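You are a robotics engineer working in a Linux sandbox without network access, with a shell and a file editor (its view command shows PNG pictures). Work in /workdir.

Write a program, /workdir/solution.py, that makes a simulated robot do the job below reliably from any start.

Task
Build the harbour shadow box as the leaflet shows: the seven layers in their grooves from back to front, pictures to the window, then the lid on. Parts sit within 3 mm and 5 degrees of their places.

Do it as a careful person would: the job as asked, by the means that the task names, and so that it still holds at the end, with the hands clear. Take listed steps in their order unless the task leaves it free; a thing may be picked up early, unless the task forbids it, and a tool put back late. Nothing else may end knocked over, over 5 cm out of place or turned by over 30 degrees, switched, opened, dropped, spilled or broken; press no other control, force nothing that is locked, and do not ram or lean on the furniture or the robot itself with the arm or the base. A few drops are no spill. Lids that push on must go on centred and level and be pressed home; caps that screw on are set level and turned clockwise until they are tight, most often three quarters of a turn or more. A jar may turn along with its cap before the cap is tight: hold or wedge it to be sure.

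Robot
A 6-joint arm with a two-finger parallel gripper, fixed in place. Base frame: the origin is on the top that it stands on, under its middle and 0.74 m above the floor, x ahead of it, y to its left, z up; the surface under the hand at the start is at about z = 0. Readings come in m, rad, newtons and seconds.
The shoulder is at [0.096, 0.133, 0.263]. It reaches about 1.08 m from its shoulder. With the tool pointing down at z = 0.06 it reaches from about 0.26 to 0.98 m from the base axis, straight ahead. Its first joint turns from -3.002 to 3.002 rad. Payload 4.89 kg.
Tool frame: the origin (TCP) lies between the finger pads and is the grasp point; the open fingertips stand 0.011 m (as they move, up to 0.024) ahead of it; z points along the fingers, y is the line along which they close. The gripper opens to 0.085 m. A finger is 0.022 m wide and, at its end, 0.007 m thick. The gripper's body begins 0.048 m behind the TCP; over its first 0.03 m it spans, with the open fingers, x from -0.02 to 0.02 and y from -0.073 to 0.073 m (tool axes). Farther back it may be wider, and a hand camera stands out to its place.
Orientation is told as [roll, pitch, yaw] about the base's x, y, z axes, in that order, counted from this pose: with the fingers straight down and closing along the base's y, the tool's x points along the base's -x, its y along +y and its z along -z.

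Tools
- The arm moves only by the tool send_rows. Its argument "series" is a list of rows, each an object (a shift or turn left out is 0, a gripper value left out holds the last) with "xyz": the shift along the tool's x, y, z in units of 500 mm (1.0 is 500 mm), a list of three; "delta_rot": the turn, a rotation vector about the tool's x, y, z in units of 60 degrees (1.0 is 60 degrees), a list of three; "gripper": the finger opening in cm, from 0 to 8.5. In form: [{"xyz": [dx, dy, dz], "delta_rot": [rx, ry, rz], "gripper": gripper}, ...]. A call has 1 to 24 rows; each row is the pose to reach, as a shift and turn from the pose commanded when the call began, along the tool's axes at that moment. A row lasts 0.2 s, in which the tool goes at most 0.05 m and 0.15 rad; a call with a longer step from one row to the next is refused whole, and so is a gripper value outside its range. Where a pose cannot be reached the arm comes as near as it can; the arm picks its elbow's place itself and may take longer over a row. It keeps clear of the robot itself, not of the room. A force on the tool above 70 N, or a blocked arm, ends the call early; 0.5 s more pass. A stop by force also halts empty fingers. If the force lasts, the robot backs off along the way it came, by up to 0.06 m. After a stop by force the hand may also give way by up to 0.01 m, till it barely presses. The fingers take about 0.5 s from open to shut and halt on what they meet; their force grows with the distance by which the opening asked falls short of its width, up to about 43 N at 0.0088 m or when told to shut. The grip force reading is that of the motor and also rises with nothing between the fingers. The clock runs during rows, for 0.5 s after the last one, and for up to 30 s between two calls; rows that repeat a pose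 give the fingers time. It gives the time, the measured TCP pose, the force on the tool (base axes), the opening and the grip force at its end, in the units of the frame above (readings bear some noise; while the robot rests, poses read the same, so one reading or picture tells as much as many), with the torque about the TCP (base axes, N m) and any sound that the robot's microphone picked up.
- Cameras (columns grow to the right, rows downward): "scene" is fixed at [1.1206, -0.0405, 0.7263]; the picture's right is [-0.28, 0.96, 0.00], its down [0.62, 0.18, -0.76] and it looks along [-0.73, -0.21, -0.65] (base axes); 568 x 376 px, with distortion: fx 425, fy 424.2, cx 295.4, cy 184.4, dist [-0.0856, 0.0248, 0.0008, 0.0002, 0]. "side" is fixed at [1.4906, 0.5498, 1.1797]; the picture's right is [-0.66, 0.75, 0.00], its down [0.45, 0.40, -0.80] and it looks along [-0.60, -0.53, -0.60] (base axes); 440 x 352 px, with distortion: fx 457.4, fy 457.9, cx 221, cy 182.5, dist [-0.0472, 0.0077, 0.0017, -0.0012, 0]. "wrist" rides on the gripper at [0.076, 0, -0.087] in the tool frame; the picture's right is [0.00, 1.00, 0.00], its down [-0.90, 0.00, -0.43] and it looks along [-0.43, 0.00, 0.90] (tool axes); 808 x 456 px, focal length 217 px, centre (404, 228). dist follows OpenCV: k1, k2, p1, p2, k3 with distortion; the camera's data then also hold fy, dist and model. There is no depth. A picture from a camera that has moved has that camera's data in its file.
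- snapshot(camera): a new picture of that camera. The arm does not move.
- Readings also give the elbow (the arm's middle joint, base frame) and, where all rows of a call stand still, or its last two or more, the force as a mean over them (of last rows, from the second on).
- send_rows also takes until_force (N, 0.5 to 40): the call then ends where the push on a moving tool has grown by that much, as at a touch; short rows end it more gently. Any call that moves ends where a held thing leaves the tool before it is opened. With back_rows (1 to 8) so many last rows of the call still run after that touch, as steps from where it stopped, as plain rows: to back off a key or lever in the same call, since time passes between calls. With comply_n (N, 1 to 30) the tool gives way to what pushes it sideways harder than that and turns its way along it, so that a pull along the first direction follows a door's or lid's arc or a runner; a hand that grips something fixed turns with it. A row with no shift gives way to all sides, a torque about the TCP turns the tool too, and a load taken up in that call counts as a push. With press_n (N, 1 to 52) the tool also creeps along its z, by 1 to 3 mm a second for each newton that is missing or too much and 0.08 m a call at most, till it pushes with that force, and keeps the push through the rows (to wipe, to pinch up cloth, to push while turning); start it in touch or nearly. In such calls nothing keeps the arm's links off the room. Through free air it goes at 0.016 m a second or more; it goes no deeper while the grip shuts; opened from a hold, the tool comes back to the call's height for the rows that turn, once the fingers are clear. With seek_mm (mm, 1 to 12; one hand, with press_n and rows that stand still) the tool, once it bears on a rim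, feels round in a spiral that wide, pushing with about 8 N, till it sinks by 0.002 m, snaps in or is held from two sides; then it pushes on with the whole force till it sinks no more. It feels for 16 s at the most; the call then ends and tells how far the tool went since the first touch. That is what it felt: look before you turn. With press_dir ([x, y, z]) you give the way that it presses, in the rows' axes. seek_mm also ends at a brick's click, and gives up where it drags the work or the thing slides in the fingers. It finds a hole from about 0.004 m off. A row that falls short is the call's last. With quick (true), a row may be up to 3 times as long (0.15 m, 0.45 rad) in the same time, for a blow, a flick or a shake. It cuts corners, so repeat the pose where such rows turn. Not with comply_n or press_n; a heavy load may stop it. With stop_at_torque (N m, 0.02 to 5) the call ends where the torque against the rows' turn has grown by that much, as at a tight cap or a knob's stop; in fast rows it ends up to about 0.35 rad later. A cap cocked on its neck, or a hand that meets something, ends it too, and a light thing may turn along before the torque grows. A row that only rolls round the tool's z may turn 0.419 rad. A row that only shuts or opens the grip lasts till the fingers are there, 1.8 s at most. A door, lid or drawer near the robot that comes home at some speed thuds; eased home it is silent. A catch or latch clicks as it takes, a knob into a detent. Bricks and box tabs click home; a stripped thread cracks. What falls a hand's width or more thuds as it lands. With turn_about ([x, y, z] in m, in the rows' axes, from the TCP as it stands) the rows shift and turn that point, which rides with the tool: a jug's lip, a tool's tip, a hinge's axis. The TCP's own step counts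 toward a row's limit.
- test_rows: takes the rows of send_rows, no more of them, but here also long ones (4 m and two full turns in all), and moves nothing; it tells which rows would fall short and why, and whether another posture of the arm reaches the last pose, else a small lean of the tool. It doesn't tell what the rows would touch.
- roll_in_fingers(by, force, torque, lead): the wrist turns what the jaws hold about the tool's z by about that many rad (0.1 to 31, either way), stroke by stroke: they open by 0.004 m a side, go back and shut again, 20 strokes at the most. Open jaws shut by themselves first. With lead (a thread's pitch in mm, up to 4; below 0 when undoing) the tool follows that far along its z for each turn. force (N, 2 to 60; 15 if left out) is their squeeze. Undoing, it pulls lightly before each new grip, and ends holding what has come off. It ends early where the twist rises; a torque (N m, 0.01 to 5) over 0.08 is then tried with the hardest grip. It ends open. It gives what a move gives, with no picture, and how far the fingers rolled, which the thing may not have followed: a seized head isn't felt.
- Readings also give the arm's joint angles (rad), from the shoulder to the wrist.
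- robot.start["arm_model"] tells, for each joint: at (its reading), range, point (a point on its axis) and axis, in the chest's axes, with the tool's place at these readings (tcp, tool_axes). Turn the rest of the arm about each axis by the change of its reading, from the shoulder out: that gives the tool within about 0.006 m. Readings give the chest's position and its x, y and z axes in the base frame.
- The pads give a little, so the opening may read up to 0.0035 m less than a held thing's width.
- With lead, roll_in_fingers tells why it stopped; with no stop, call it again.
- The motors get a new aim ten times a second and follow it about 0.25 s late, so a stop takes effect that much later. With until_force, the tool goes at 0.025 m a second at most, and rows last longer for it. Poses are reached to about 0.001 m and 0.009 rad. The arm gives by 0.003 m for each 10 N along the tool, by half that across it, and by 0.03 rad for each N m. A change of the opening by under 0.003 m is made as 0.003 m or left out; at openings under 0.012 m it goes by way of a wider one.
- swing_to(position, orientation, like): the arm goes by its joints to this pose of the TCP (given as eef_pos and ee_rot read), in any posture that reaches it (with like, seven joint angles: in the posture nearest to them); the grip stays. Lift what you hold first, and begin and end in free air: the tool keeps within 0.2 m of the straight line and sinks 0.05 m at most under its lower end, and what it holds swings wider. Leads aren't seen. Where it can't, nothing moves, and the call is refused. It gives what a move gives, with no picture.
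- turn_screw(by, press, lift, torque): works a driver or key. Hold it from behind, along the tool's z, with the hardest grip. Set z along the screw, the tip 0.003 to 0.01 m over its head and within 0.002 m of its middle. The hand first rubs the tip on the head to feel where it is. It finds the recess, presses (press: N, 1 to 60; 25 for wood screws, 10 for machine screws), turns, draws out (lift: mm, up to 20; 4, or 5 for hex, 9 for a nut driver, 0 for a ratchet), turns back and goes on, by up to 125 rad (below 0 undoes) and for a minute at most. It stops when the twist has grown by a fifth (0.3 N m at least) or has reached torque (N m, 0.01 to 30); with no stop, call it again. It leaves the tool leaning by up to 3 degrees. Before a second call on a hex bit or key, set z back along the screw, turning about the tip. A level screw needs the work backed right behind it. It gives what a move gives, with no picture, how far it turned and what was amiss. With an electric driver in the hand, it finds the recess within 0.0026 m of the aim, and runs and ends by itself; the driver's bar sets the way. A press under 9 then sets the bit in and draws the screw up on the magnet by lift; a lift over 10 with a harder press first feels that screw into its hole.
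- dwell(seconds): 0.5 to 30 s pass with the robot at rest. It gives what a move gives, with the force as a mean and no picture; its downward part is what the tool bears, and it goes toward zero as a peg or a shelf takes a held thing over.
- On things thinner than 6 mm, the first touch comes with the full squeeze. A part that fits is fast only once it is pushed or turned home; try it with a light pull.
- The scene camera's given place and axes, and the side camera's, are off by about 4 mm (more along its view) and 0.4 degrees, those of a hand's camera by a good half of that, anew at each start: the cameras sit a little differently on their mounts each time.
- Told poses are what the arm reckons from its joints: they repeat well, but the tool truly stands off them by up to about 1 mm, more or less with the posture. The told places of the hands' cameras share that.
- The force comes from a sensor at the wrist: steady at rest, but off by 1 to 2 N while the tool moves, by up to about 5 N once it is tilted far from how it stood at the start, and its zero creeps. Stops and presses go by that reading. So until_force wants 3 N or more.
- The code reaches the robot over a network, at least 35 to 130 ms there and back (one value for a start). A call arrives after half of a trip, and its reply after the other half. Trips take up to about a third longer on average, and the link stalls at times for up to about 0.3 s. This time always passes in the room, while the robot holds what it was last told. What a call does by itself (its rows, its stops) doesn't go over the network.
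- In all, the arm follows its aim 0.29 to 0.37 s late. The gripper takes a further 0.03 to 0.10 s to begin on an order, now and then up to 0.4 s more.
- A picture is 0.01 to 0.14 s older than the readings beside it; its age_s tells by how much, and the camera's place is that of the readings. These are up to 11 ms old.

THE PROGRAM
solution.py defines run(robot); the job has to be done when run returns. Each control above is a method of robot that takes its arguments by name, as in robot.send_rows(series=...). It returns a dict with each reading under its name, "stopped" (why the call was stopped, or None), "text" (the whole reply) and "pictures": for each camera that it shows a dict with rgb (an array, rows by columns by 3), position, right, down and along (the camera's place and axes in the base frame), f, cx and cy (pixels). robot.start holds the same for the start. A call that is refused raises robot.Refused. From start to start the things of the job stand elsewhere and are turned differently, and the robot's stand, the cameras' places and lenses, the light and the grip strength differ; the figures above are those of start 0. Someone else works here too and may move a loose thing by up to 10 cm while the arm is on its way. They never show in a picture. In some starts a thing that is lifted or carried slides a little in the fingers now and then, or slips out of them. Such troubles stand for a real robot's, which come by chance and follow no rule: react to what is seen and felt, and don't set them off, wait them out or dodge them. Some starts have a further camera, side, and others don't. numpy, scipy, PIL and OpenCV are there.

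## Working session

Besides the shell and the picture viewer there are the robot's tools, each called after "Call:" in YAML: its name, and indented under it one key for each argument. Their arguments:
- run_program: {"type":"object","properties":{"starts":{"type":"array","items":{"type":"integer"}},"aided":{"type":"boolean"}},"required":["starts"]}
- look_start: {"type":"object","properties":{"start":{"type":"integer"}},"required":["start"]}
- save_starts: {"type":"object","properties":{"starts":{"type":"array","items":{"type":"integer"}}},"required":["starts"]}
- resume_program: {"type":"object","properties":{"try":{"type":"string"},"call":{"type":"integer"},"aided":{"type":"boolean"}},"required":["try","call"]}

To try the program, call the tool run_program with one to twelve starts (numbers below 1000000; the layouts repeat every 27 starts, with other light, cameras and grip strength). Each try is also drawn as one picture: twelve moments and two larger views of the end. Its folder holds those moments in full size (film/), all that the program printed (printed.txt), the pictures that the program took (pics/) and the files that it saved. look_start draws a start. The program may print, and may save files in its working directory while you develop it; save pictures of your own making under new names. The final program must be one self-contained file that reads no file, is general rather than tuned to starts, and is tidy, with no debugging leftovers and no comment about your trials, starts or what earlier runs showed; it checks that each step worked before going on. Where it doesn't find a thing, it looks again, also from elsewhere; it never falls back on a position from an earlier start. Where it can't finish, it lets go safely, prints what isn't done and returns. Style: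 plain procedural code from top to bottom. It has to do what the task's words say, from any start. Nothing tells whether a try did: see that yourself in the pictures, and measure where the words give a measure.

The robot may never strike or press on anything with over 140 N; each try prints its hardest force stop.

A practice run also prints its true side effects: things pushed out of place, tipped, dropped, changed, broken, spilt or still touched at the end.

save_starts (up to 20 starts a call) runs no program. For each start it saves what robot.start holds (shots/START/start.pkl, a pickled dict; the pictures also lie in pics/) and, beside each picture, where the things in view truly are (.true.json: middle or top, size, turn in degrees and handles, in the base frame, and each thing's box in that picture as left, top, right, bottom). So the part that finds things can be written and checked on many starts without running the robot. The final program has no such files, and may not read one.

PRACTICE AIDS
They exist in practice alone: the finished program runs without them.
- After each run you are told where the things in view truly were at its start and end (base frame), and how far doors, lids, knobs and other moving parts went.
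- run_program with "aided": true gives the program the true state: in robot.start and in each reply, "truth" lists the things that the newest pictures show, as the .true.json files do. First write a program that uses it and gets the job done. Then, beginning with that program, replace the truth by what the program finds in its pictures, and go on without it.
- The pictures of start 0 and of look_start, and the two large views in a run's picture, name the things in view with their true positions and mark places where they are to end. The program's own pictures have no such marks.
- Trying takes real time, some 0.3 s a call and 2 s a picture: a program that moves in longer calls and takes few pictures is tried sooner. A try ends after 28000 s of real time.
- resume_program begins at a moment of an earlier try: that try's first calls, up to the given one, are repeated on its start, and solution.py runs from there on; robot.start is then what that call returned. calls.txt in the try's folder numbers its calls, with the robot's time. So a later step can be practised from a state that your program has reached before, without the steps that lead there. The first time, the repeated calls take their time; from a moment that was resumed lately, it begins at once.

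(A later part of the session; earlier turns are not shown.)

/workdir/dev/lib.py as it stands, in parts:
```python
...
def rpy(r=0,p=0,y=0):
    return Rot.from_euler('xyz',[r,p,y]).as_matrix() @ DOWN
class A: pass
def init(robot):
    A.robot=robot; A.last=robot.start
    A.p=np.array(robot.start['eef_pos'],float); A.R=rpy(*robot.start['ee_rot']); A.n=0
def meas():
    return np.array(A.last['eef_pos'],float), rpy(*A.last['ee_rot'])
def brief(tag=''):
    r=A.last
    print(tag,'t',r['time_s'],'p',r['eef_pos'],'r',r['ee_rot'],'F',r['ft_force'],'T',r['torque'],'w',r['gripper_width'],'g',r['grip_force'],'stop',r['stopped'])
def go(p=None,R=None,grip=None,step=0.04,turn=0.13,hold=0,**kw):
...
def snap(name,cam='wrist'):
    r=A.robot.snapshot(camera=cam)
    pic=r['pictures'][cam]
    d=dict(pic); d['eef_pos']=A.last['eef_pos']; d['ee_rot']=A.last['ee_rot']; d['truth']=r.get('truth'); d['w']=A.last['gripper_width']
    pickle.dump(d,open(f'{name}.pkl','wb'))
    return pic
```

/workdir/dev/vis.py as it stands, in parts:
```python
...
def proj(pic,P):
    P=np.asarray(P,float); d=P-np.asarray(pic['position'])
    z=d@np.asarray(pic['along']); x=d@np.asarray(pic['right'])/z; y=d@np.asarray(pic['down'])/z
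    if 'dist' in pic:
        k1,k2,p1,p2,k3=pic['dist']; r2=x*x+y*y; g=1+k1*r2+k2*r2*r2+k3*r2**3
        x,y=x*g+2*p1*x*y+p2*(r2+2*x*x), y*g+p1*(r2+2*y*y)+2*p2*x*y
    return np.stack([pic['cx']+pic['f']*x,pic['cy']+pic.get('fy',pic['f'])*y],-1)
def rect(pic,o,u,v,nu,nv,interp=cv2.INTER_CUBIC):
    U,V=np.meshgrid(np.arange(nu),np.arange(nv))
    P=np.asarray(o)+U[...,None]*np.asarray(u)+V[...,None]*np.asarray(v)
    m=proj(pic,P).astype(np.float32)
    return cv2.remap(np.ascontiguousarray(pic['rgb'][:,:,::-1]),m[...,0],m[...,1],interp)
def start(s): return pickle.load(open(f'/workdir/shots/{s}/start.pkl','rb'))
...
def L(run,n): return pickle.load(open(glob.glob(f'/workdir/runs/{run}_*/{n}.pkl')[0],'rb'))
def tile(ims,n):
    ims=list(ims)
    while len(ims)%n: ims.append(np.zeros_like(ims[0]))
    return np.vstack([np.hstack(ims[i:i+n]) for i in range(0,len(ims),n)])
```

View /workdir/v/a.png

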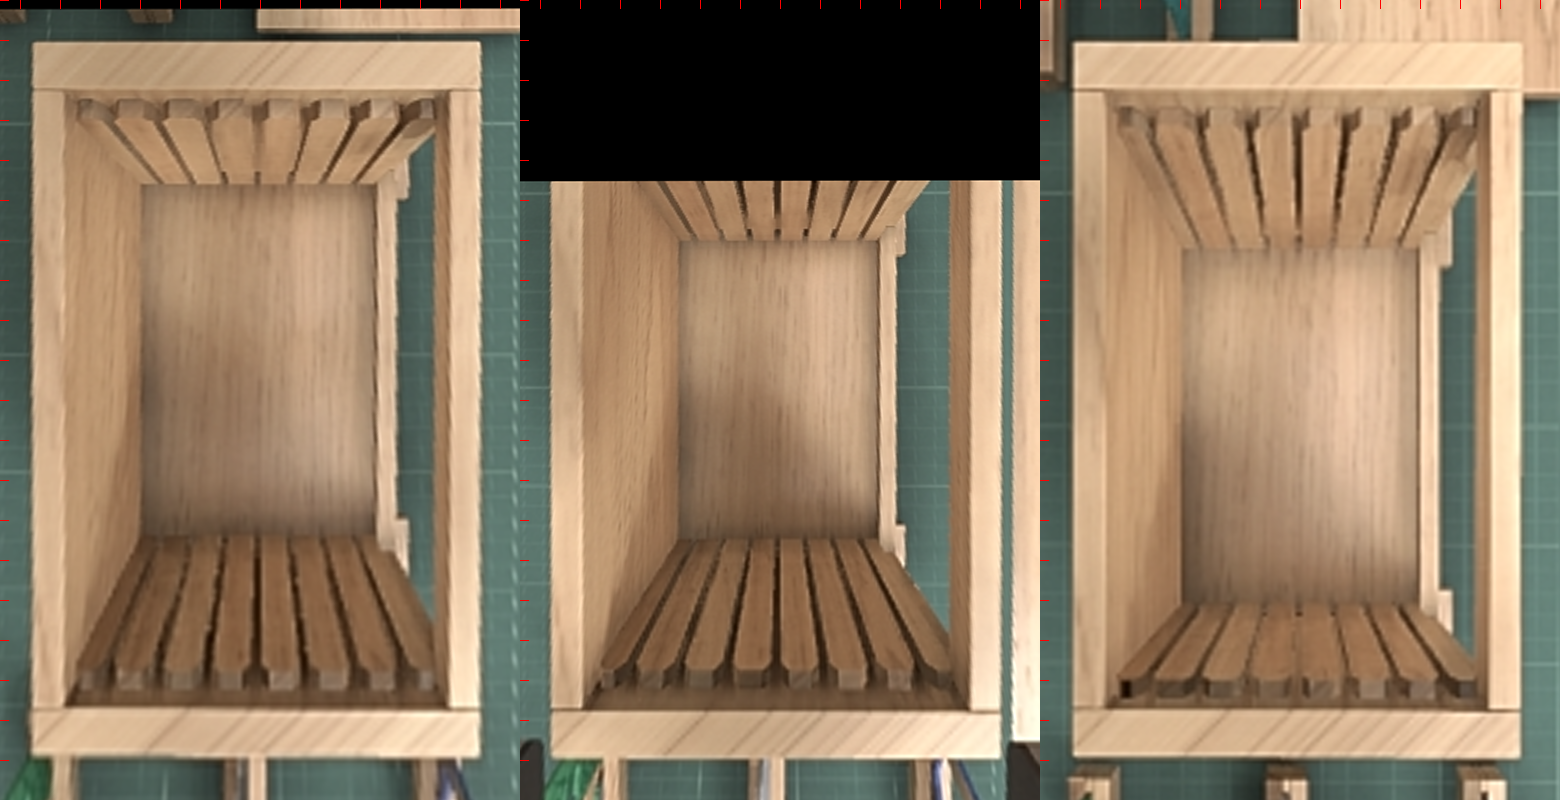

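View /workdir/v/b.png

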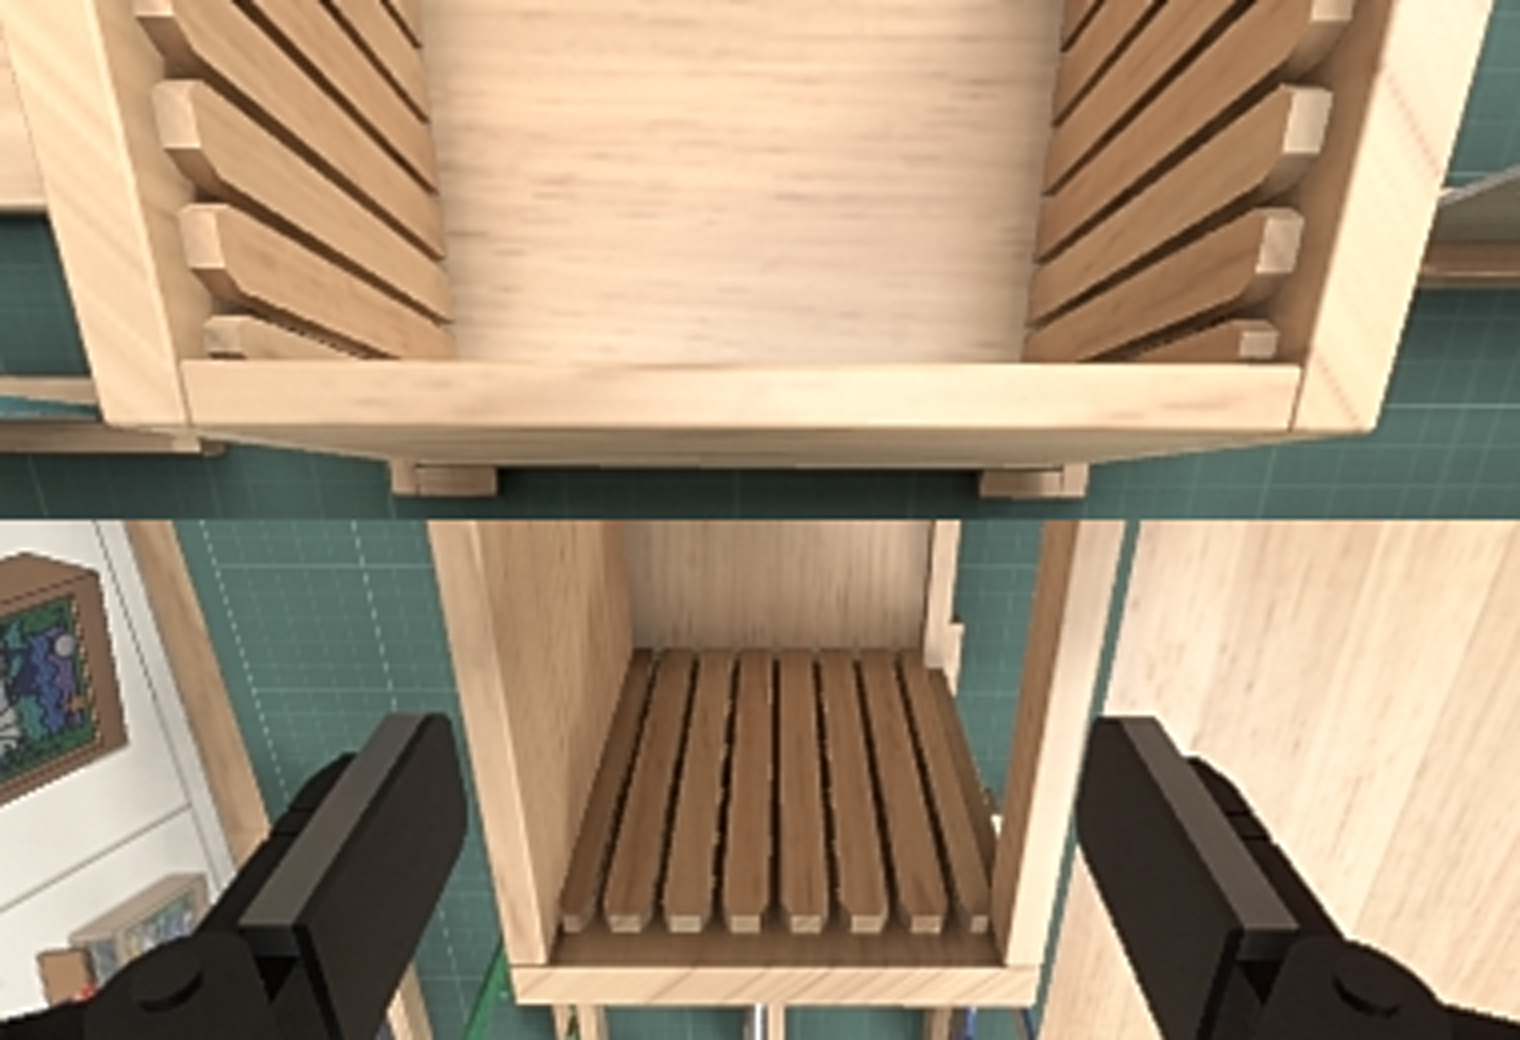

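```bash
cd /workdir; cat > dev/m1.py <<'EOF'
import sys; sys.path.insert(0,'dev')
from vis import *
from scipy.optimize import least_squares
from scipy.ndimage import map_coordinates, gaussian_filter
from scipy.spatial.transform import Rotation as Rot
names=['case_a','case_b','case_c','case_d','leaf_a','leaf_b']
pics=[L('003',n) for n in names]
def corr(p,c):
    q=dict(p); R=np.stack([p['right'],p['down'],p['along']],1)
    q['position']=p['position']+R@c[:3]; R=R@Rot.from_rotvec(c[3:6]).as_matrix()
    q['right'],q['down'],q['along']=R.T; q['f']=p['f']*(1+c[6]); q['cx']=p['cx']-0.5; q['cy']=p['cy']-0.5
    return q
def edges(x):
    cx,cy,cz,yaw,L_,W,l,w=x[7:15]
    R=Rot.from_rotvec([0,0,yaw]).as_matrix(); E=[]
    for a,b in ((L_,W),(l,w)):
        for s in (-1,1):
            E.append(([s*a/2,-b/2+.003,0],[s*a/2,b/2-.003,0])); E.append(([-a/2+.003,s*b/2,0],[a/2-.003,s*b/2,0]))
    return [(R@np.array(p)+[cx,cy,cz],R@np.array(q)+[cx,cy,cz]) for p,q in E]
x=np.array([0,0,0,0,0,0,0,0.479,-0.255,0.147,0,0.177,0.111,0.154,0.095])
for it,rad in enumerate([4,3,2,2]):
    obs=[]
    for i,p in enumerate(pics):
        g=gaussian_filter(p['rgb'].astype(float),(0.7,0.7,0)); q=corr(p,x)
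        for j,(a,b) in enumerate(edges(x)):
            P=proj(q,a+np.linspace(0,1,30)[:,None]*(b-a)); d=P[-1]-P[0]; d/=np.linalg.norm(d); n=np.array([-d[1],d[0]])
            t=np.arange(-rad,rad+.01,.1)
            for pt in P:
                if not(5<pt[0]<803 and 5<pt[1]<450): continue
                S=pt+t[:,None]*n
                v=np.stack([map_coordinates(g[...,c],[S[:,1],S[:,0]],order=3,prefilter=False) for c in range(3)],1)
                if v.max(1).min()<50: continue
                gr=np.linalg.norm(np.gradient(v,axis=0),axis=1); k=gr.argmax()
                if 0<k<len(t)-1 and gr[k]>0.8: obs.append((i,j,*S[k]))
    obs=np.array(obs)
    def res(x):
        out=[]
        E=edges(x)
        for i,p in enumerate(pics):
            q=corr(p,x)
            for j,(a,b) in enumerate(E):
                o=obs[(obs[:,0]==i)&(obs[:,1]==j)]
                if len(o)==0: continue
                P=proj(q,np.array([a,b])); d=P[1]-P[0]; d/=np.linalg.norm(d); n=np.array([-d[1],d[0]])
                out.append((o[:,2:]-P[0])@n)
        return np.concatenate(out+[x[:3]/0.003,x[3:6]/0.005,[x[6]/0.001]])
    r=least_squares(res,x,loss='soft_l1',f_scale=0.3,x_scale=1e-3); x=r.x
    print(len(obs),np.median(np.abs(r.fun)),np.round(x*1000,2))
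cx,cy,cz=x[7:10]
k=0.0002; ims=[]
for n,xx in (('case_b',0.072),('case_b',0.077),('case_c',0.072)):
    q=corr(L('003',n),x)
    im=rect(q,[cx+xx,cy-0.055,cz+0.005],[0,k,0],[0,0,-k],550,750)
    for i in range(0,550,50): cv2.line(im,(i+25,0),(i+25,8),(0,0,255))
    for i in range(0,750,50): cv2.line(im,(0,i+25),(8,i+25),(0,0,255))
    ims.append(im)
cv2.imwrite('v/a.png',tile(ims,3))
pickle.dump(x,open('dev/cal0.pkl','wb'))
EOF
python3 dev/m1.py
```

```text
1186 0.1591375526985759 [ 7.7000e-01 -2.6000e-01  1.4700e+00 -1.5000e+00 -3.4500e+00  8.6000e-01
 -1.9000e-01  4.7960e+02 -2.5530e+02  1.4784e+02 -2.3000e+00  1.7711e+02
  1.1079e+02  1.5338e+02  9.5540e+01]
1200 0.17425516991721904 [ 7.5000e-01 -3.1000e-01  1.5400e+00 -1.6200e+00 -3.4400e+00  9.8000e-01
 -1.8000e-01  4.7960e+02 -2.5532e+02  1.4780e+02 -2.4400e+00  1.7709e+02
  1.1076e+02  1.5337e+02  9.5530e+01]
1198 0.17810041882266178 [ 7.5000e-01 -2.8000e-01  1.5500e+00 -1.5100e+00 -3.4400e+00  9.8000e-01
 -2.3000e-01  4.7959e+02 -2.5532e+02  1.4781e+02 -2.4400e+00  1.7708e+02
  1.1075e+02  1.5336e+02  9.5500e+01]
1199 0.1934029252153944 [ 7.5000e-01 -2.7000e-01  1.5600e+00 -1.4700e+00 -3.4500e+00  9.8000e-01
 -2.6000e-01  4.7959e+02 -2.5532e+02  1.4781e+02 -2.4300e+00  1.7708e+02
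  1.1075e+02  1.5336e+02  9.5510e+01]
```

View /workdir/v/a.png

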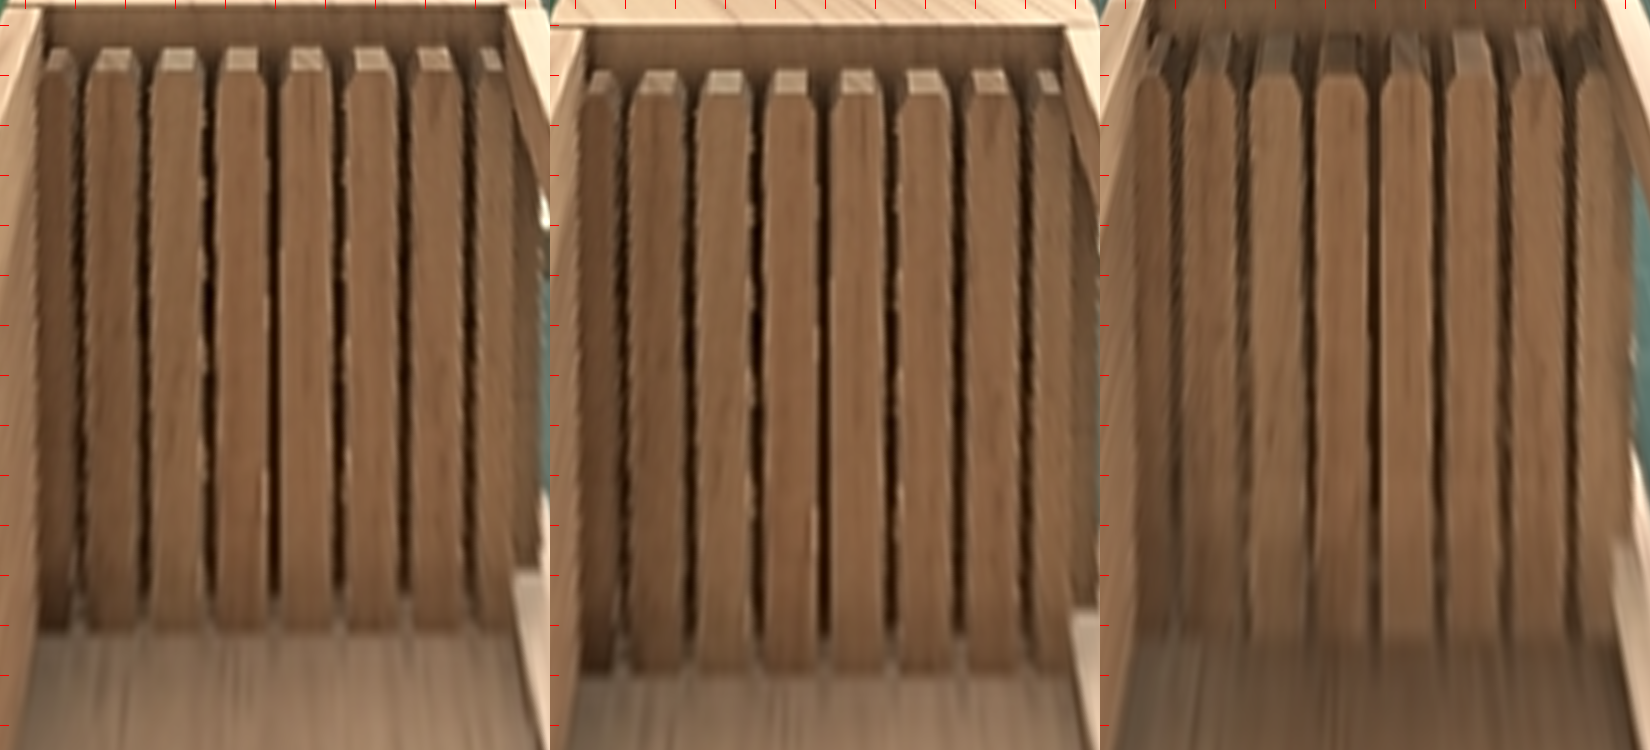

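```bash
cd /workdir; cat >> dev/lib.py <<'EOF'
def settle(p,R,n=3,tag=''):
    p=np.array(p,float)
    for i in range(n):
        m,M=meas(); e=p-m; er=Rot.from_matrix(R@M.T).as_rotvec()
        print('   settle',tag,np.round(e*1000,1),np.round(er*1000,1))
        if np.abs(e).max()<0.00025 and np.abs(er).max()<0.0015: return
        go(A.p+e,Rot.from_rotvec(er).as_matrix()@A.R)
    m,M=meas(); print('   settled',np.round((p-m)*1000,1),np.round(Rot.from_matrix(R@M.T).as_rotvec()*1000,1))
def tr(name,r=None):
    for t in (r or A.last).get('truth') or []:
        if name in t['name']: return t
EOF
cat > dev/e2.py <<'EOF'
def run(robot):
    init(robot)
    T={t['name']:t for t in robot.start['truth']}
    c=np.array([0.4793,-0.2552,0.147]); R=rpy()
    for i,n in enumerate(['sun','cloud']):
        q=np.array(T[n+' layer']['centre']); q[0]+=0.0003
        go([q[0],q[1],0.30],R,grip=0.025)
        go([q[0],q[1],0.17]); brief('over'); snap(f'{n}_over')
        p=np.array([q[0],q[1],0.123+0.024-0.018])
        go(p,step=0.015); settle(p,R); brief('at'); snap(f'{n}_at')
        go(grip=0.0,hold=2); brief('shut'); snap(f'{n}_shut')
        go(A.p+[0,0,0.03],step=0.01); brief('lift')
        go(A.p+[0,0,0.13],step=0.03); brief('lift'); snap(f'{n}_up'); snap(f'{n}_up_scene','scene'); print(tr(n,robot.snapshot(camera='side')))
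        p=np.array([c[0],c[1]-0.039+0.013*i,0.147+0.114-0.018+0.024+0.004])
        go([p[0],p[1],A.p[2]]); go(p); settle(p,R); brief('hover');  snap(f'{n}_hover'); snap(f'{n}_hover_scene','scene')
        for k in range(6):
            go(A.p+[0,0,-0.004],until_force=3); brief('down')
            if A.last['stopped']: return
        for k in range(3):
            go(A.p+[0,0,-0.0253],until_force=5); brief('down')
            if A.last['stopped']: return
        snap(f'{n}_in')
        go(grip=0.014,hold=2); brief('open'); print(A.last['text'][-300:])
        go(A.p+[0,0,0.03],step=0.01); snap(f'{n}_out'); print(tr(n,robot.snapshot(camera='scene')))
        go([c[0],c[1],0.25]); snap(f'{n}_check')
EOF
cat dev/lib.py dev/e2.py > solution.py
```

```text
(no output)
```

Call:
run_program:
  starts: [0]
  aided: true

```text
start 0: the program ran to its end; ended at 69 s after 76 calls; force stops 0; side effects: none; picture: runs/004_start0/film.png
truly, at the start (base frame, m): sun layer middle [0.254, -0.426, 0.066], turned -180.0 degrees; cloud layer middle [0.704, -0.261, 0.066], turned -180.0 degrees; cliff layer middle [0.704, -0.421, 0.066], turned -180.0 degrees; boat layer middle [0.254, -0.301, 0.066], turned -180.0 degrees; whale layer middle [0.704, -0.181, 0.066], turned -180.0 degrees; surf layer middle [0.254, -0.364, 0.066], turned -180.0 degrees; kelp layer middle [0.704, -0.341, 0.066], turned -180.0 degrees; shadow box lid middle [0.254, -0.2, 0.027], turned -180.0 degrees; shadow box case middle [0.479, -0.255, 0.078], turned -180.0 degrees
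truly, at the end (base frame, m): sun layer middle [0.48, -0.294, 0.082], turned -180.0 degrees; cloud layer middle [0.479, -0.281, 0.082], turned -180.0 degrees; cliff layer middle [0.704, -0.421, 0.066], turned -180.0 degrees; boat layer middle [0.254, -0.301, 0.066], turned -180.0 degrees; whale layer middle [0.704, -0.181, 0.066], turned -180.0 degrees; surf layer middle [0.254, -0.364, 0.066], turned -180.0 degrees; kelp layer middle [0.704, -0.341, 0.066], turned -180.0 degrees; shadow box lid middle [0.254, -0.2, 0.027], turned -180.0 degrees; shadow box case middle [0.479, -0.255, 0.078], turned -180.0 degrees; shadow box project board middle [0.479, -0.295, 0.013], turned -180.0 degrees; shadow box leaflet middle [0.527, -0.571, 0.133], turned 179.0 degrees
 0.005, 0.002] F [-0.1, 1.3, 0.9] T [0.1, -0.01, 0.07] w 0.0019 g 36.7 stop None
lift t 46.7 p [0.7041, -0.261, 0.159] r [-0.007, 0.005, 0.0] F [0.1, -0.2, -0.3] T [0.04, 0.02, 0.0] w 0.0019 g 36.6 stop None
lift t 48.4 p [0.704, -0.2611, 0.2891] r [0.0, 0.006, 0.0] F [-0.2, 0.3, -0.4] T [-0.05, -0.02, -0.01] w 0.0019 g 36.6 stop None
{'name': 'cloud layer', 'centre': [0.704, -0.261, 0.226], 'size': [0.152, 0.114, 0.002], 'yaw': 180.0, 'tilt': 90, 'foot_top_z': [0.169, 0.283]}
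   settle  [0.3 0.1 0.1] [ 2. -6. -0.]
   settle  [-0.9 -0.3  0.2] [-2.  4. -0.]
   settle  [ 0.1 -0.2  0.4] [ 2. -5. -0.]
   settled [ 0.3 -0.1 -0.7] [-2.  4. -0.]
hover t 54.1 p [0.479, -0.2811, 0.2717] r [0.002, -0.004, 0.0] F [-0.1, 0.0, -0.1] T [0.01, -0.01, 0.0] w 0.0019 g 37.1 stop None
down t 55.1 p [0.4792, -0.2811, 0.2671] r [0.002, -0.004, 0.0] F [0.3, 0.0, 0.3] T [0.0, 0.03, 0.02] w 0.0019 g 36.9 stop None
down t 56.0 p [0.4791, -0.2812, 0.2629] r [0.002, -0.004, 0.0] F [0.0, -0.2, 0.5] T [0.03, 0.02, 0.02] w 0.0019 g 37.0 stop None
down t 56.9 p [0.4791, -0.2813, 0.2594] r [0.002, -0.004, 0.0] F [0.0, 0.0, 0.5] T [0.0, 0.01, 0.01] w 0.0019 g 36.7 stop None
down t 57.8 p [0.4792, -0.2814, 0.2551] r [0.002, -0.004, 0.0] F [0.0, 0.0, 0.5] T [0.0, 0.01, 0.0] w 0.0019 g 36.6 stop None
down t 58.7 p [0.4792, -0.2814, 0.2517] r [0.0, -0.004, 0.0] F [-0.5, 0.0, 0.6] T [0.01, -0.01, 0.02] w 0.0019 g 36.4 stop None
down t 59.6 p [0.479, -0.2814, 0.2473] r [0.002, -0.004, 0.0] F [-0.2, 0.0, 0.0] T [0.0, -0.01, 0.02] w 0.0019 g 36.6 stop None
down t 61.2 p [0.479, -0.2812, 0.2224] r [0.002, -0.004, 0.0] F [-0.1, -0.1, 0.4] T [0.0, 0.0, 0.01] w 0.0019 g 36.8 stop None
down t 62.9 p [0.4792, -0.2816, 0.1963] r [0.002, -0.004, 0.0] F [-0.1, -0.2, 0.2] T [0.03, -0.01, 0.02] w 0.0019 g 37.0 stop None
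down t 64.6 p [0.479, -0.2815, 0.1716] r [0.0, -0.004, 0.0] F [-0.3, -0.2, 0.5] T [0.01, 0.0, 0.02] w 0.0019 g 36.9 stop None
open t 66.2 p [0.479, -0.2815, 0.1716] r [0.0, -0.004, 0.0] F [-0.1, -0.3, 0.6] T [0.04, -0.02, 0.02] w 0.0141 g 0.1 stop None
0.02]
gripper_width: 0.0141
grip_force: 0.1
joint angles: [-0.862, 0.229, 0.0, 2.08, 2.311, 1.567, -0.862]
elbow: [0.128, -0.068, 0.6769]
joints allow a turn about the tool's z of: [3.84, -2.094]
chest position: [-0.0002, 0.0002, 0.263]
chest axes: [[1.0, 0.0, 0.0], [0.0, 1.0, 0.0], [0.0, 0.0, 1.0]]
{'name': 'cloud layer', 'centre': [0.479, -0.281, 0.082], 'size': [0.152, 0.114, 0.002], 'yaw': -180.0, 'tilt': 90, 'foot_top_z': [0.025, 0.139]}
```

```bash
cd /workdir; head -42 runs/004_start0/printed.txt | cut -c1-170; python3 -c "
import sys; sys.path.insert(0,'dev')
from vis import *
ims=[]
for l in ['sun','cloud']:
  for n in ['over','at','shut','up','hover','in','out','check']:
    ims.append(L('004',l+'_'+n)['rgb'][:,304:504,::-1])
cv2.imwrite('v/a.png',tile(ims,8))
"
```

```text
over t 5.0 p [0.2552, -0.426, 0.1698] r [0.0, 0.0, 0.0] F [0.2, 0.1, 0.6] T [-0.02, 0.03, 0.02] w 0.0256 g 0.1 stop None
   settle  [-0.4  0.2  0.1] [0. 0. 0.]
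   settle  [-0.4  0.2  0. ] [1. 0. 0.]
   settle  [-0.4  0.2  0. ] [1. 0. 0.]
   settled [ 0.6 -0.7 -0.1] [1. 0. 0.]
at t 9.0 p [0.2537, -0.4253, 0.1291] r [-0.001, 0.0, 0.0] F [0.2, 0.0, 0.1] T [0.0, 0.02, 0.01] w 0.0256 g 0.0 stop None
shut t 10.6 p [0.2537, -0.4253, 0.1291] r [-0.001, 0.0, 0.0] F [-0.1, -0.3, 0.3] T [0.07, 0.06, 0.01] w 0.0019 g 36.6 stop None
lift t 11.9 p [0.2535, -0.4251, 0.1587] r [-0.001, 0.0, 0.0] F [0.4, 0.1, -0.9] T [-0.01, 0.05, 0.0] w 0.0019 g 36.6 stop None
lift t 13.6 p [0.2536, -0.4253, 0.2892] r [0.0, 0.0, 0.0] F [0.0, -0.1, -0.6] T [0.02, -0.01, -0.01] w 0.0019 g 36.4 stop None
{'name': 'sun layer', 'centre': [0.255, -0.425, 0.226], 'size': [0.152, 0.114, 0.002], 'yaw': -180.0, 'tilt': 90, 'foot_top_z': [0.169, 0.283]}
   settle  [-0.1  0.3 -0.1] [1. 1. 0.]
   settle  [ 0.   0.2 -0.3] [0. 0. 0.]
   settle  [0.2 0.2 1. ] [0. 0. 0.]
   settled [0.  0.3 0. ] [0. 0. 0.]
hover t 20.3 p [0.4793, -0.2945, 0.271] r [0.0, 0.0, 0.0] F [-0.2, -0.1, -0.1] T [0.01, -0.03, 0.02] w 0.0019 g 36.5 stop None
down t 21.5 p [0.4792, -0.2941, 0.2676] r [0.0, 0.0, 0.0] F [0.2, -0.2, 0.1] T [0.03, 0.03, 0.01] w 0.0019 g 36.7 stop None
down t 22.4 p [0.4792, -0.2946, 0.2634] r [0.0, 0.0, 0.0] F [-0.3, -0.2, 0.2] T [0.04, -0.04, 0.01] w 0.0019 g 36.5 stop None
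down t 23.4 p [0.4791, -0.2946, 0.2598] r [-0.001, 0.0, 0.0] F [0.1, 0.1, 0.0] T [-0.01, 0.02, 0.01] w 0.0019 g 36.7 stop None
down t 24.4 p [0.4794, -0.2946, 0.2555] r [0.0, 0.0, 0.0] F [0.0, 0.0, 0.2] T [-0.01, 0.0, 0.02] w 0.0019 g 36.4 stop None
down t 25.3 p [0.4794, -0.2943, 0.2512] r [0.0, 0.0, 0.0] F [-0.4, 0.0, 0.3] T [0.01, -0.05, 0.03] w 0.0019 g 36.6 stop None
down t 26.2 p [0.4794, -0.2944, 0.2481] r [0.0, 0.0, 0.0] F [-0.4, -0.3, 0.3] T [0.05, -0.06, 0.02] w 0.0019 g 36.8 stop None
down t 27.9 p [0.4792, -0.2941, 0.222] r [0.0, 0.0, 0.0] F [-0.2, -0.2, -0.1] T [0.03, -0.03, 0.03] w 0.0019 g 36.2 stop None
down t 29.6 p [0.4793, -0.2942, 0.1969] r [0.0, 0.0, 0.0] F [-0.2, -0.3, 0.1] T [0.03, -0.03, 0.03] w 0.0019 g 37.0 stop None
down t 31.3 p [0.4792, -0.2941, 0.1715] r [0.0, 0.0, 0.0] F [0.0, -0.1, 0.2] T [0.02, 0.0, 0.04] w 0.0019 g 36.8 stop None
open t 32.9 p [0.4792, -0.2941, 0.1716] r [0.0, 0.0, 0.0] F [0.1, -0.1, 0.4] T [0.02, 0.01, 0.03] w 0.0141 g 0.2 stop None
0.03]
gripper_width: 0.0141
grip_force: 0.2
joint angles: [-0.876, 0.244, 0.0, 2.059, 2.304, 1.571, -0.876]
elbow: [0.131, -0.074, 0.675]
joints allow a turn about the tool's z of: [3.84, -2.094]
chest position: [-0.0002, 0.0002, 0.263]
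chest axes: [[1.0, 0.0, 0.0], [0.0, 1.0, 0.0], [0.0, 0.0, 1.0]]
{'name': 'sun layer', 'centre': [0.48, -0.294, 0.082], 'size': [0.152, 0.114, 0.002], 'yaw': -180.0, 'tilt': 90, 'foot_top_z': [0.025, 0.139]}
over t 39.7 p [0.7043, -0.2611, 0.1694] r [0.005, 0.0, 0.0] F [0.0, 0.2, 0.3] T [-0.02, 0.0, 0.02] w 0.0248 g 0.1 stop None
   settle  [-0.2  0.2  0.4] [-3.  0.  0.]
   settle  [0.1 0.2 0.5] [4. 2. 0.]
   settle  [-0.  -0.7 -0.7] [-4.  2. -0.]
   settled [-0.4  0.4  0. ] [ 7. -5. -0.]
at t 43.7 p [0.7047, -0.2614, 0.129] r [-0.007, 0.005, 0.0] F [0.1, -0.1, 0.4] T [0.03, 0.01, 0.01] w 0.0248 g 0.1 stop None
shut t 45.3 p [0.7047, -0.2611, 0.129] r [-0.003, 0.005, 0.002] F [-0.1, 1.3, 0.9] T [0.1, -0.01, 0.07] w 0.0019 g 36.7 stop None
lift t 46.7 p [0.7041, -0.261, 0.159] r [-0.007, 0.005, 0.0] F [0.1, -0.2, -0.3] T [0.04, 0.02, 0.0] w 0.0019 g 36.6 stop None
```

View /workdir/v/a.png

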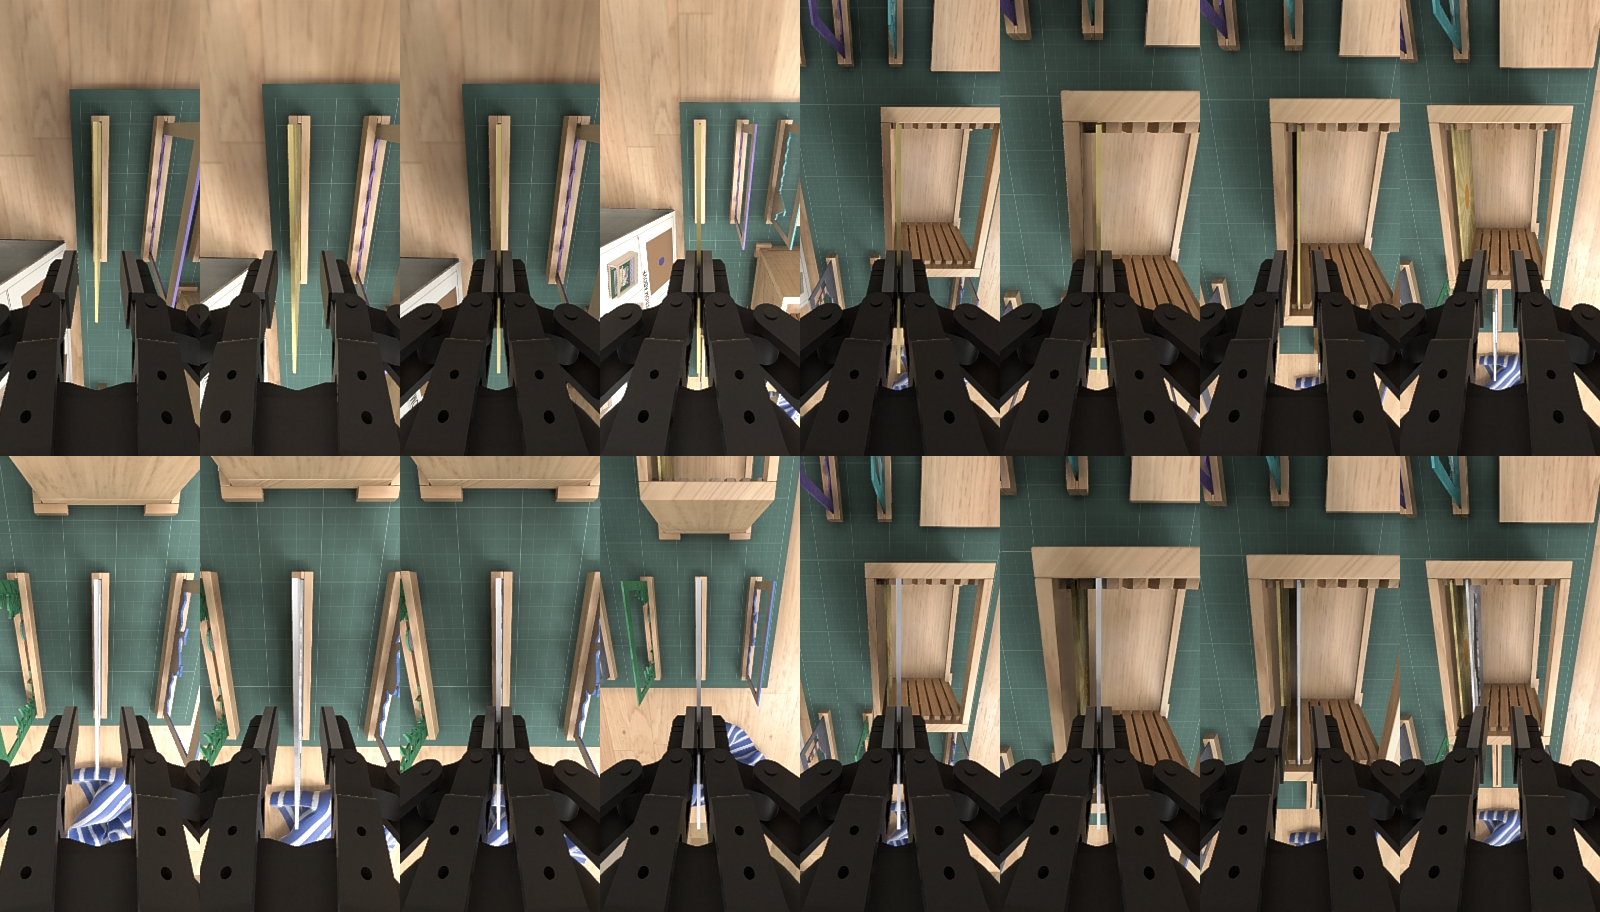

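```bash
cd /workdir; cat > dev/e3.py <<'EOF'
NAMES=['sun','cloud','cliff','boat','whale','surf','kelp']
def show(n,tag):
    t=tr(n,A.snap); m,M=meas()
    if t: print(f'  {tag} {n} rel',np.round((np.array(t['centre'])-m)*1000,1),t['yaw'],t['tilt'],t['foot_top_z'],'w',A.last['gripper_width'],'rot',A.last['ee_rot'])
    else: print(' ',tag,n,'not seen')
def snap(name,cam='wrist'):
    r=A.robot.snapshot(camera=cam); A.snap=r
    pic=r['pictures'][cam]
    d=dict(pic); d['eef_pos']=A.last['eef_pos']; d['ee_rot']=A.last['ee_rot']; d['truth']=r.get('truth'); d['w']=A.last['gripper_width']
    pickle.dump(d,open(f'{name}.pkl','wb'))
    for t in r['truth']: A.T[t['name']]=t
    return pic
def run(robot):
    init(robot)
    A.T=T={t['name']:t for t in robot.start['truth']}
    R=rpy()
    go([A.p[0],A.p[1],0.36],R,grip=0.025)
    M=np.array(T['sun layer']['centre'])+[0.225,0.131,0]
    k=0
    for a,b in [(-.15,-.08),(-.15,.12),(.05,.12),(.25,.12),(.25,-.08),(.05,-.08)]:
        go([M[0]+a,M[1]+b,0.33],R); snap(f'survey{k}'); k+=1
    c=np.array(T['shadow box case']['centre']); c[2]=0.147
    k=0
    for yaw,pitch,back,z in [(0,0,0.04,0.26),(-np.pi/2,0,0.06,0.24),(np.pi/2,0,0.06,0.24),(0,0.45,0.06,0.23)]:
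        go([c[0]+back*np.cos(yaw),c[1]+back*np.sin(yaw),z],rpy(0,pitch,yaw)); snap(f'cal{k}'); k+=1
    for i,n in enumerate(NAMES):
        q=np.array(T[n+' layer']['centre'])
        go([A.p[0],A.p[1],0.24],R,grip=0.025); go([q[0]+0.02,q[1]+0.03,0.22]); snap(f'{n}_front')
        q=np.array(T[n+' layer']['centre'])
        go([q[0]+0.02,q[1],0.17]); snap(f'{n}_over')
        q=np.array(T[n+' layer']['centre'])
        go([q[0],q[1],0.17])
        go([q[0],q[1],0.123+0.024-0.018],step=0.015); brief(n+' at')
        go(grip=0.0,hold=2); snap(f'{n}_shut'); show(n,'shut')
        go(A.p+[0,0,0.03],step=0.01)
        go(A.p+[0,0,0.13],step=0.03); snap(f'{n}_up'); show(n,'up')
        c=np.array(T['shadow box case']['centre']); c[2]=0.147
        y=-0.039+0.013*i; z0=0.147+0.114-0.018+0.024
        y0=np.clip(y,-0.022,0.022)
        go([c[0],c[1]+y0,A.p[2]],step=0.03); go([c[0],c[1]+y0,z0+0.006],rpy(0,0,0.26)); snap(f'{n}_hover'); show(n,'hover')
        go([c[0],c[1]+y0,z0-0.004],until_force=3); brief('dip')
        go([c[0],c[1]+y,z0-0.004],R,turn=0.05,step=0.003); brief('square')
        go([c[0],c[1]+y,z0-0.02],until_force=3); brief('mouth')
        go([c[0],c[1]+y,0.139+0.024+0.002+(0.008 if i in(0,6) else 0)],until_force=6); brief('down'); snap(f'{n}_in'); show(n,'in')
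        go(grip=0.014,hold=2)
        go([c[0]+0.03,c[1]+y,0.22],step=0.02); snap(f'{n}_out'); print(tr(n,A.snap))
    q=np.array(T['shadow box lid']['centre'])
    go([q[0]+0.05,q[1],0.24],grip=0.04); snap('lid0')
    q=np.array(T['shadow box lid']['centre'])
    go([q[0]+0.04,q[1],0.17]); brief('lid1'); snap('lid1')
    go([q[0],q[1],0.17]);
    go([q[0],q[1],0.052],step=0.02); brief('lid at'); snap('lid2')
    go(grip=0.0,hold=2); brief('lid shut'); snap('lid3')
    go(A.p+[0,0,0.03],step=0.01); go([q[0],q[1],0.21],step=0.02); brief('lid up'); snap('lid4'); show('lid','up'); snap('lid4s','scene')
    go([c[0],c[1],0.21],step=0.02); snap('lid5'); show('lid','hover')
    go([c[0],c[1],0.175],until_force=6); brief('lid down'); snap('lid6'); show('lid','down')
    go(grip=0.04,hold=2); go(A.p+[0,0,0.08]); snap('lid7'); print(tr('lid',A.snap))
EOF
cat dev/lib.py dev/e3.py > solution.py
```

```text
(no output)
```

Call:
run_program:
  starts: [2]
  aided: true

```text
start 2: the program ran to its end; ended at 242 s after 203 calls; force stops 0; side effects: none; picture: runs/005_start2/film.png
truly, at the start (base frame, m): sun layer middle [0.204, -0.376, 0.066], turned -180.0 degrees; cloud layer middle [0.654, -0.211, 0.066], turned -180.0 degrees; cliff layer middle [0.654, -0.371, 0.066], turned -180.0 degrees; boat layer middle [0.204, -0.251, 0.066], turned -180.0 degrees; whale layer middle [0.654, -0.131, 0.066], turned -180.0 degrees; surf layer middle [0.204, -0.314, 0.066], turned -180.0 degrees; kelp layer middle [0.654, -0.291, 0.066], turned -180.0 degrees; shadow box lid middle [0.204, -0.15, 0.027], turned -180.0 degrees; shadow box case middle [0.429, -0.205, 0.078], turned -180.0 degrees; shadow box project board middle [0.429, -0.245,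 0.013], turned -180.0 degrees; shadow box leaflet middle [0.445, -0.527, 0.133], turned 180.0 degrees
truly, at the end (base frame, m): sun layer middle [0.429, -0.244, 0.082], turned -180.0 degrees; cloud layer middle [0.429, -0.231, 0.082], turned -180.0 degrees; cliff layer middle [0.43, -0.218, 0.082], turned -180.0 degrees; boat layer middle [0.429, -0.205, 0.082], turned -180.0 degrees; whale layer middle [0.429, -0.192, 0.082], turned -180.0 degrees; surf layer middle [0.43, -0.179, 0.082], turned -180.0 degrees; kelp layer middle [0.429, -0.166, 0.082], turned -180.0 degrees; shadow box lid middle [0.204, -0.15, 0.027], turned -180.0 degrees; shadow box case middle [0.429, -0.205, 0.078], turned -180.0 degrees; shadow box project board middle [0.429, -0.245, 0.013], turned -180.0 degrees; shadow box leaflet middle [0.445, -0.527, 0.133], turned 180.0 degrees
.3 stop None
  in surf rel [  0.4   0.5 -62.9] -180.0 90 [0.045, 0.16] w 0.0022 rot [0.002, -0.002, 0.0]
{'name': 'surf layer', 'centre': [0.43, -0.179, 0.082], 'size': [0.152, 0.114, 0.002], 'yaw': -180.0, 'tilt': 90, 'foot_top_z': [0.025, 0.139]}
kelp at t 202.9 p [0.6542, -0.2916, 0.1291] r [0.001, -0.002, 0.002] F [0.0, -0.1, 1.1] T [0.0, 0.0, 0.01] w 0.0248 g 0.0 stop None
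  shut kelp rel [ -0.1   0.3 -63.1] -180.0 89 [0.009, 0.123] w 0.0022 rot [0.005, -0.002, 0.0]
  up kelp rel [ -0.1   0.2 -62.9] -180.0 90 [0.169, 0.283] w 0.0022 rot [0.001, -0.002, 0.002]
  hover kelp rel [ -0.1   0.4 -62.6] -165.0 90 [0.153, 0.267] w 0.0022 rot [0.004, 0.0, 0.258]
dip t 212.9 p [0.429, -0.1834, 0.2627] r [0.004, 0.0, 0.26] F [0.1, -0.1, 0.5] T [0.02, -0.01, 0.02] w 0.0022 g 25.6 stop None
square t 214.9 p [0.4294, -0.1663, 0.2623] r [0.002, 0.0, -0.002] F [-0.2, -0.9, 0.2] T [0.14, -0.05, 0.0] w 0.0022 g 25.4 stop None
mouth t 216.3 p [0.4294, -0.1662, 0.247] r [0.002, 0.0, -0.002] F [0.1, 0.2, 0.5] T [-0.01, 0.0, 0.02] w 0.0022 g 25.1 stop None
down t 220.0 p [0.4296, -0.1663, 0.1727] r [0.002, 0.0, -0.002] F [0.0, -0.2, 1.3] T [0.07, -0.03, 0.04] w 0.0022 g 25.4 stop None
  in kelp rel [ -0.6   0.3 -62.7] 180.0 90 [0.053, 0.167] w 0.0022 rot [0.002, 0.0, -0.002]
{'name': 'kelp layer', 'centre': [0.429, -0.166, 0.082], 'size': [0.152, 0.114, 0.002], 'yaw': -180.0, 'tilt': 90, 'foot_top_z': [0.025, 0.139]}
lid1 t 226.2 p [0.2448, -0.1494, 0.1702] r [0.003, 0.0, -0.002] F [0.2, -0.4, 0.9] T [0.04, 0.0, 0.01] w 0.04 g 0.0 stop None
lid at t 228.4 p [0.2042, -0.1501, 0.1663] r [0.002, 0.0, -0.002] F [-0.2, -0.1, 0.7] T [0.02, -0.05, 0.01] w 0.04 g 0.1 stop None
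lid shut t 230.0 p [0.2042, -0.1501, 0.1662] r [0.002, 0.0, -0.002] F [-0.1, -0.3, 0.5] T [0.05, -0.02, 0.0] w 0.0 g 26.2 stop None
lid up t 233.6 p [0.2043, -0.1497, 0.324] r [0.002, 0.0, -0.002] F [-0.2, 0.3, 0.0] T [-0.05, -0.03, -0.01] w 0.0 g 25.8 stop None
  up lid rel [  -0.3   -0.3 -297. ] -180.0 0 [0.009, 0.045] w 0.0 rot [0.002, 0.0, -0.002]
  hover lid rel [-225.3   55.3 -296.8] -180.0 0 [0.009, 0.045] w 0.0 rot [0.002, 0.002, -0.002]
lid down t 239.1 p [0.429, -0.2052, 0.2895] r [0.002, 0.0, -0.002] F [-0.1, 0.0, 1.0] T [0.0, -0.03, 0.02] w 0.0 g 25.8 stop None
  down lid rel [-225.    55.2 -262.5] -180.0 0 [0.009, 0.045] w 0.0 rot [0.002, 0.0, -0.002]
{'name': 'shadow box lid', 'centre': [0.204, -0.15, 0.027], 'size': [0.177, 0.111, 0.036], 'yaw': -180.0, 'tilt': 0, 'foot_top_z': [0.009, 0.045]}
```

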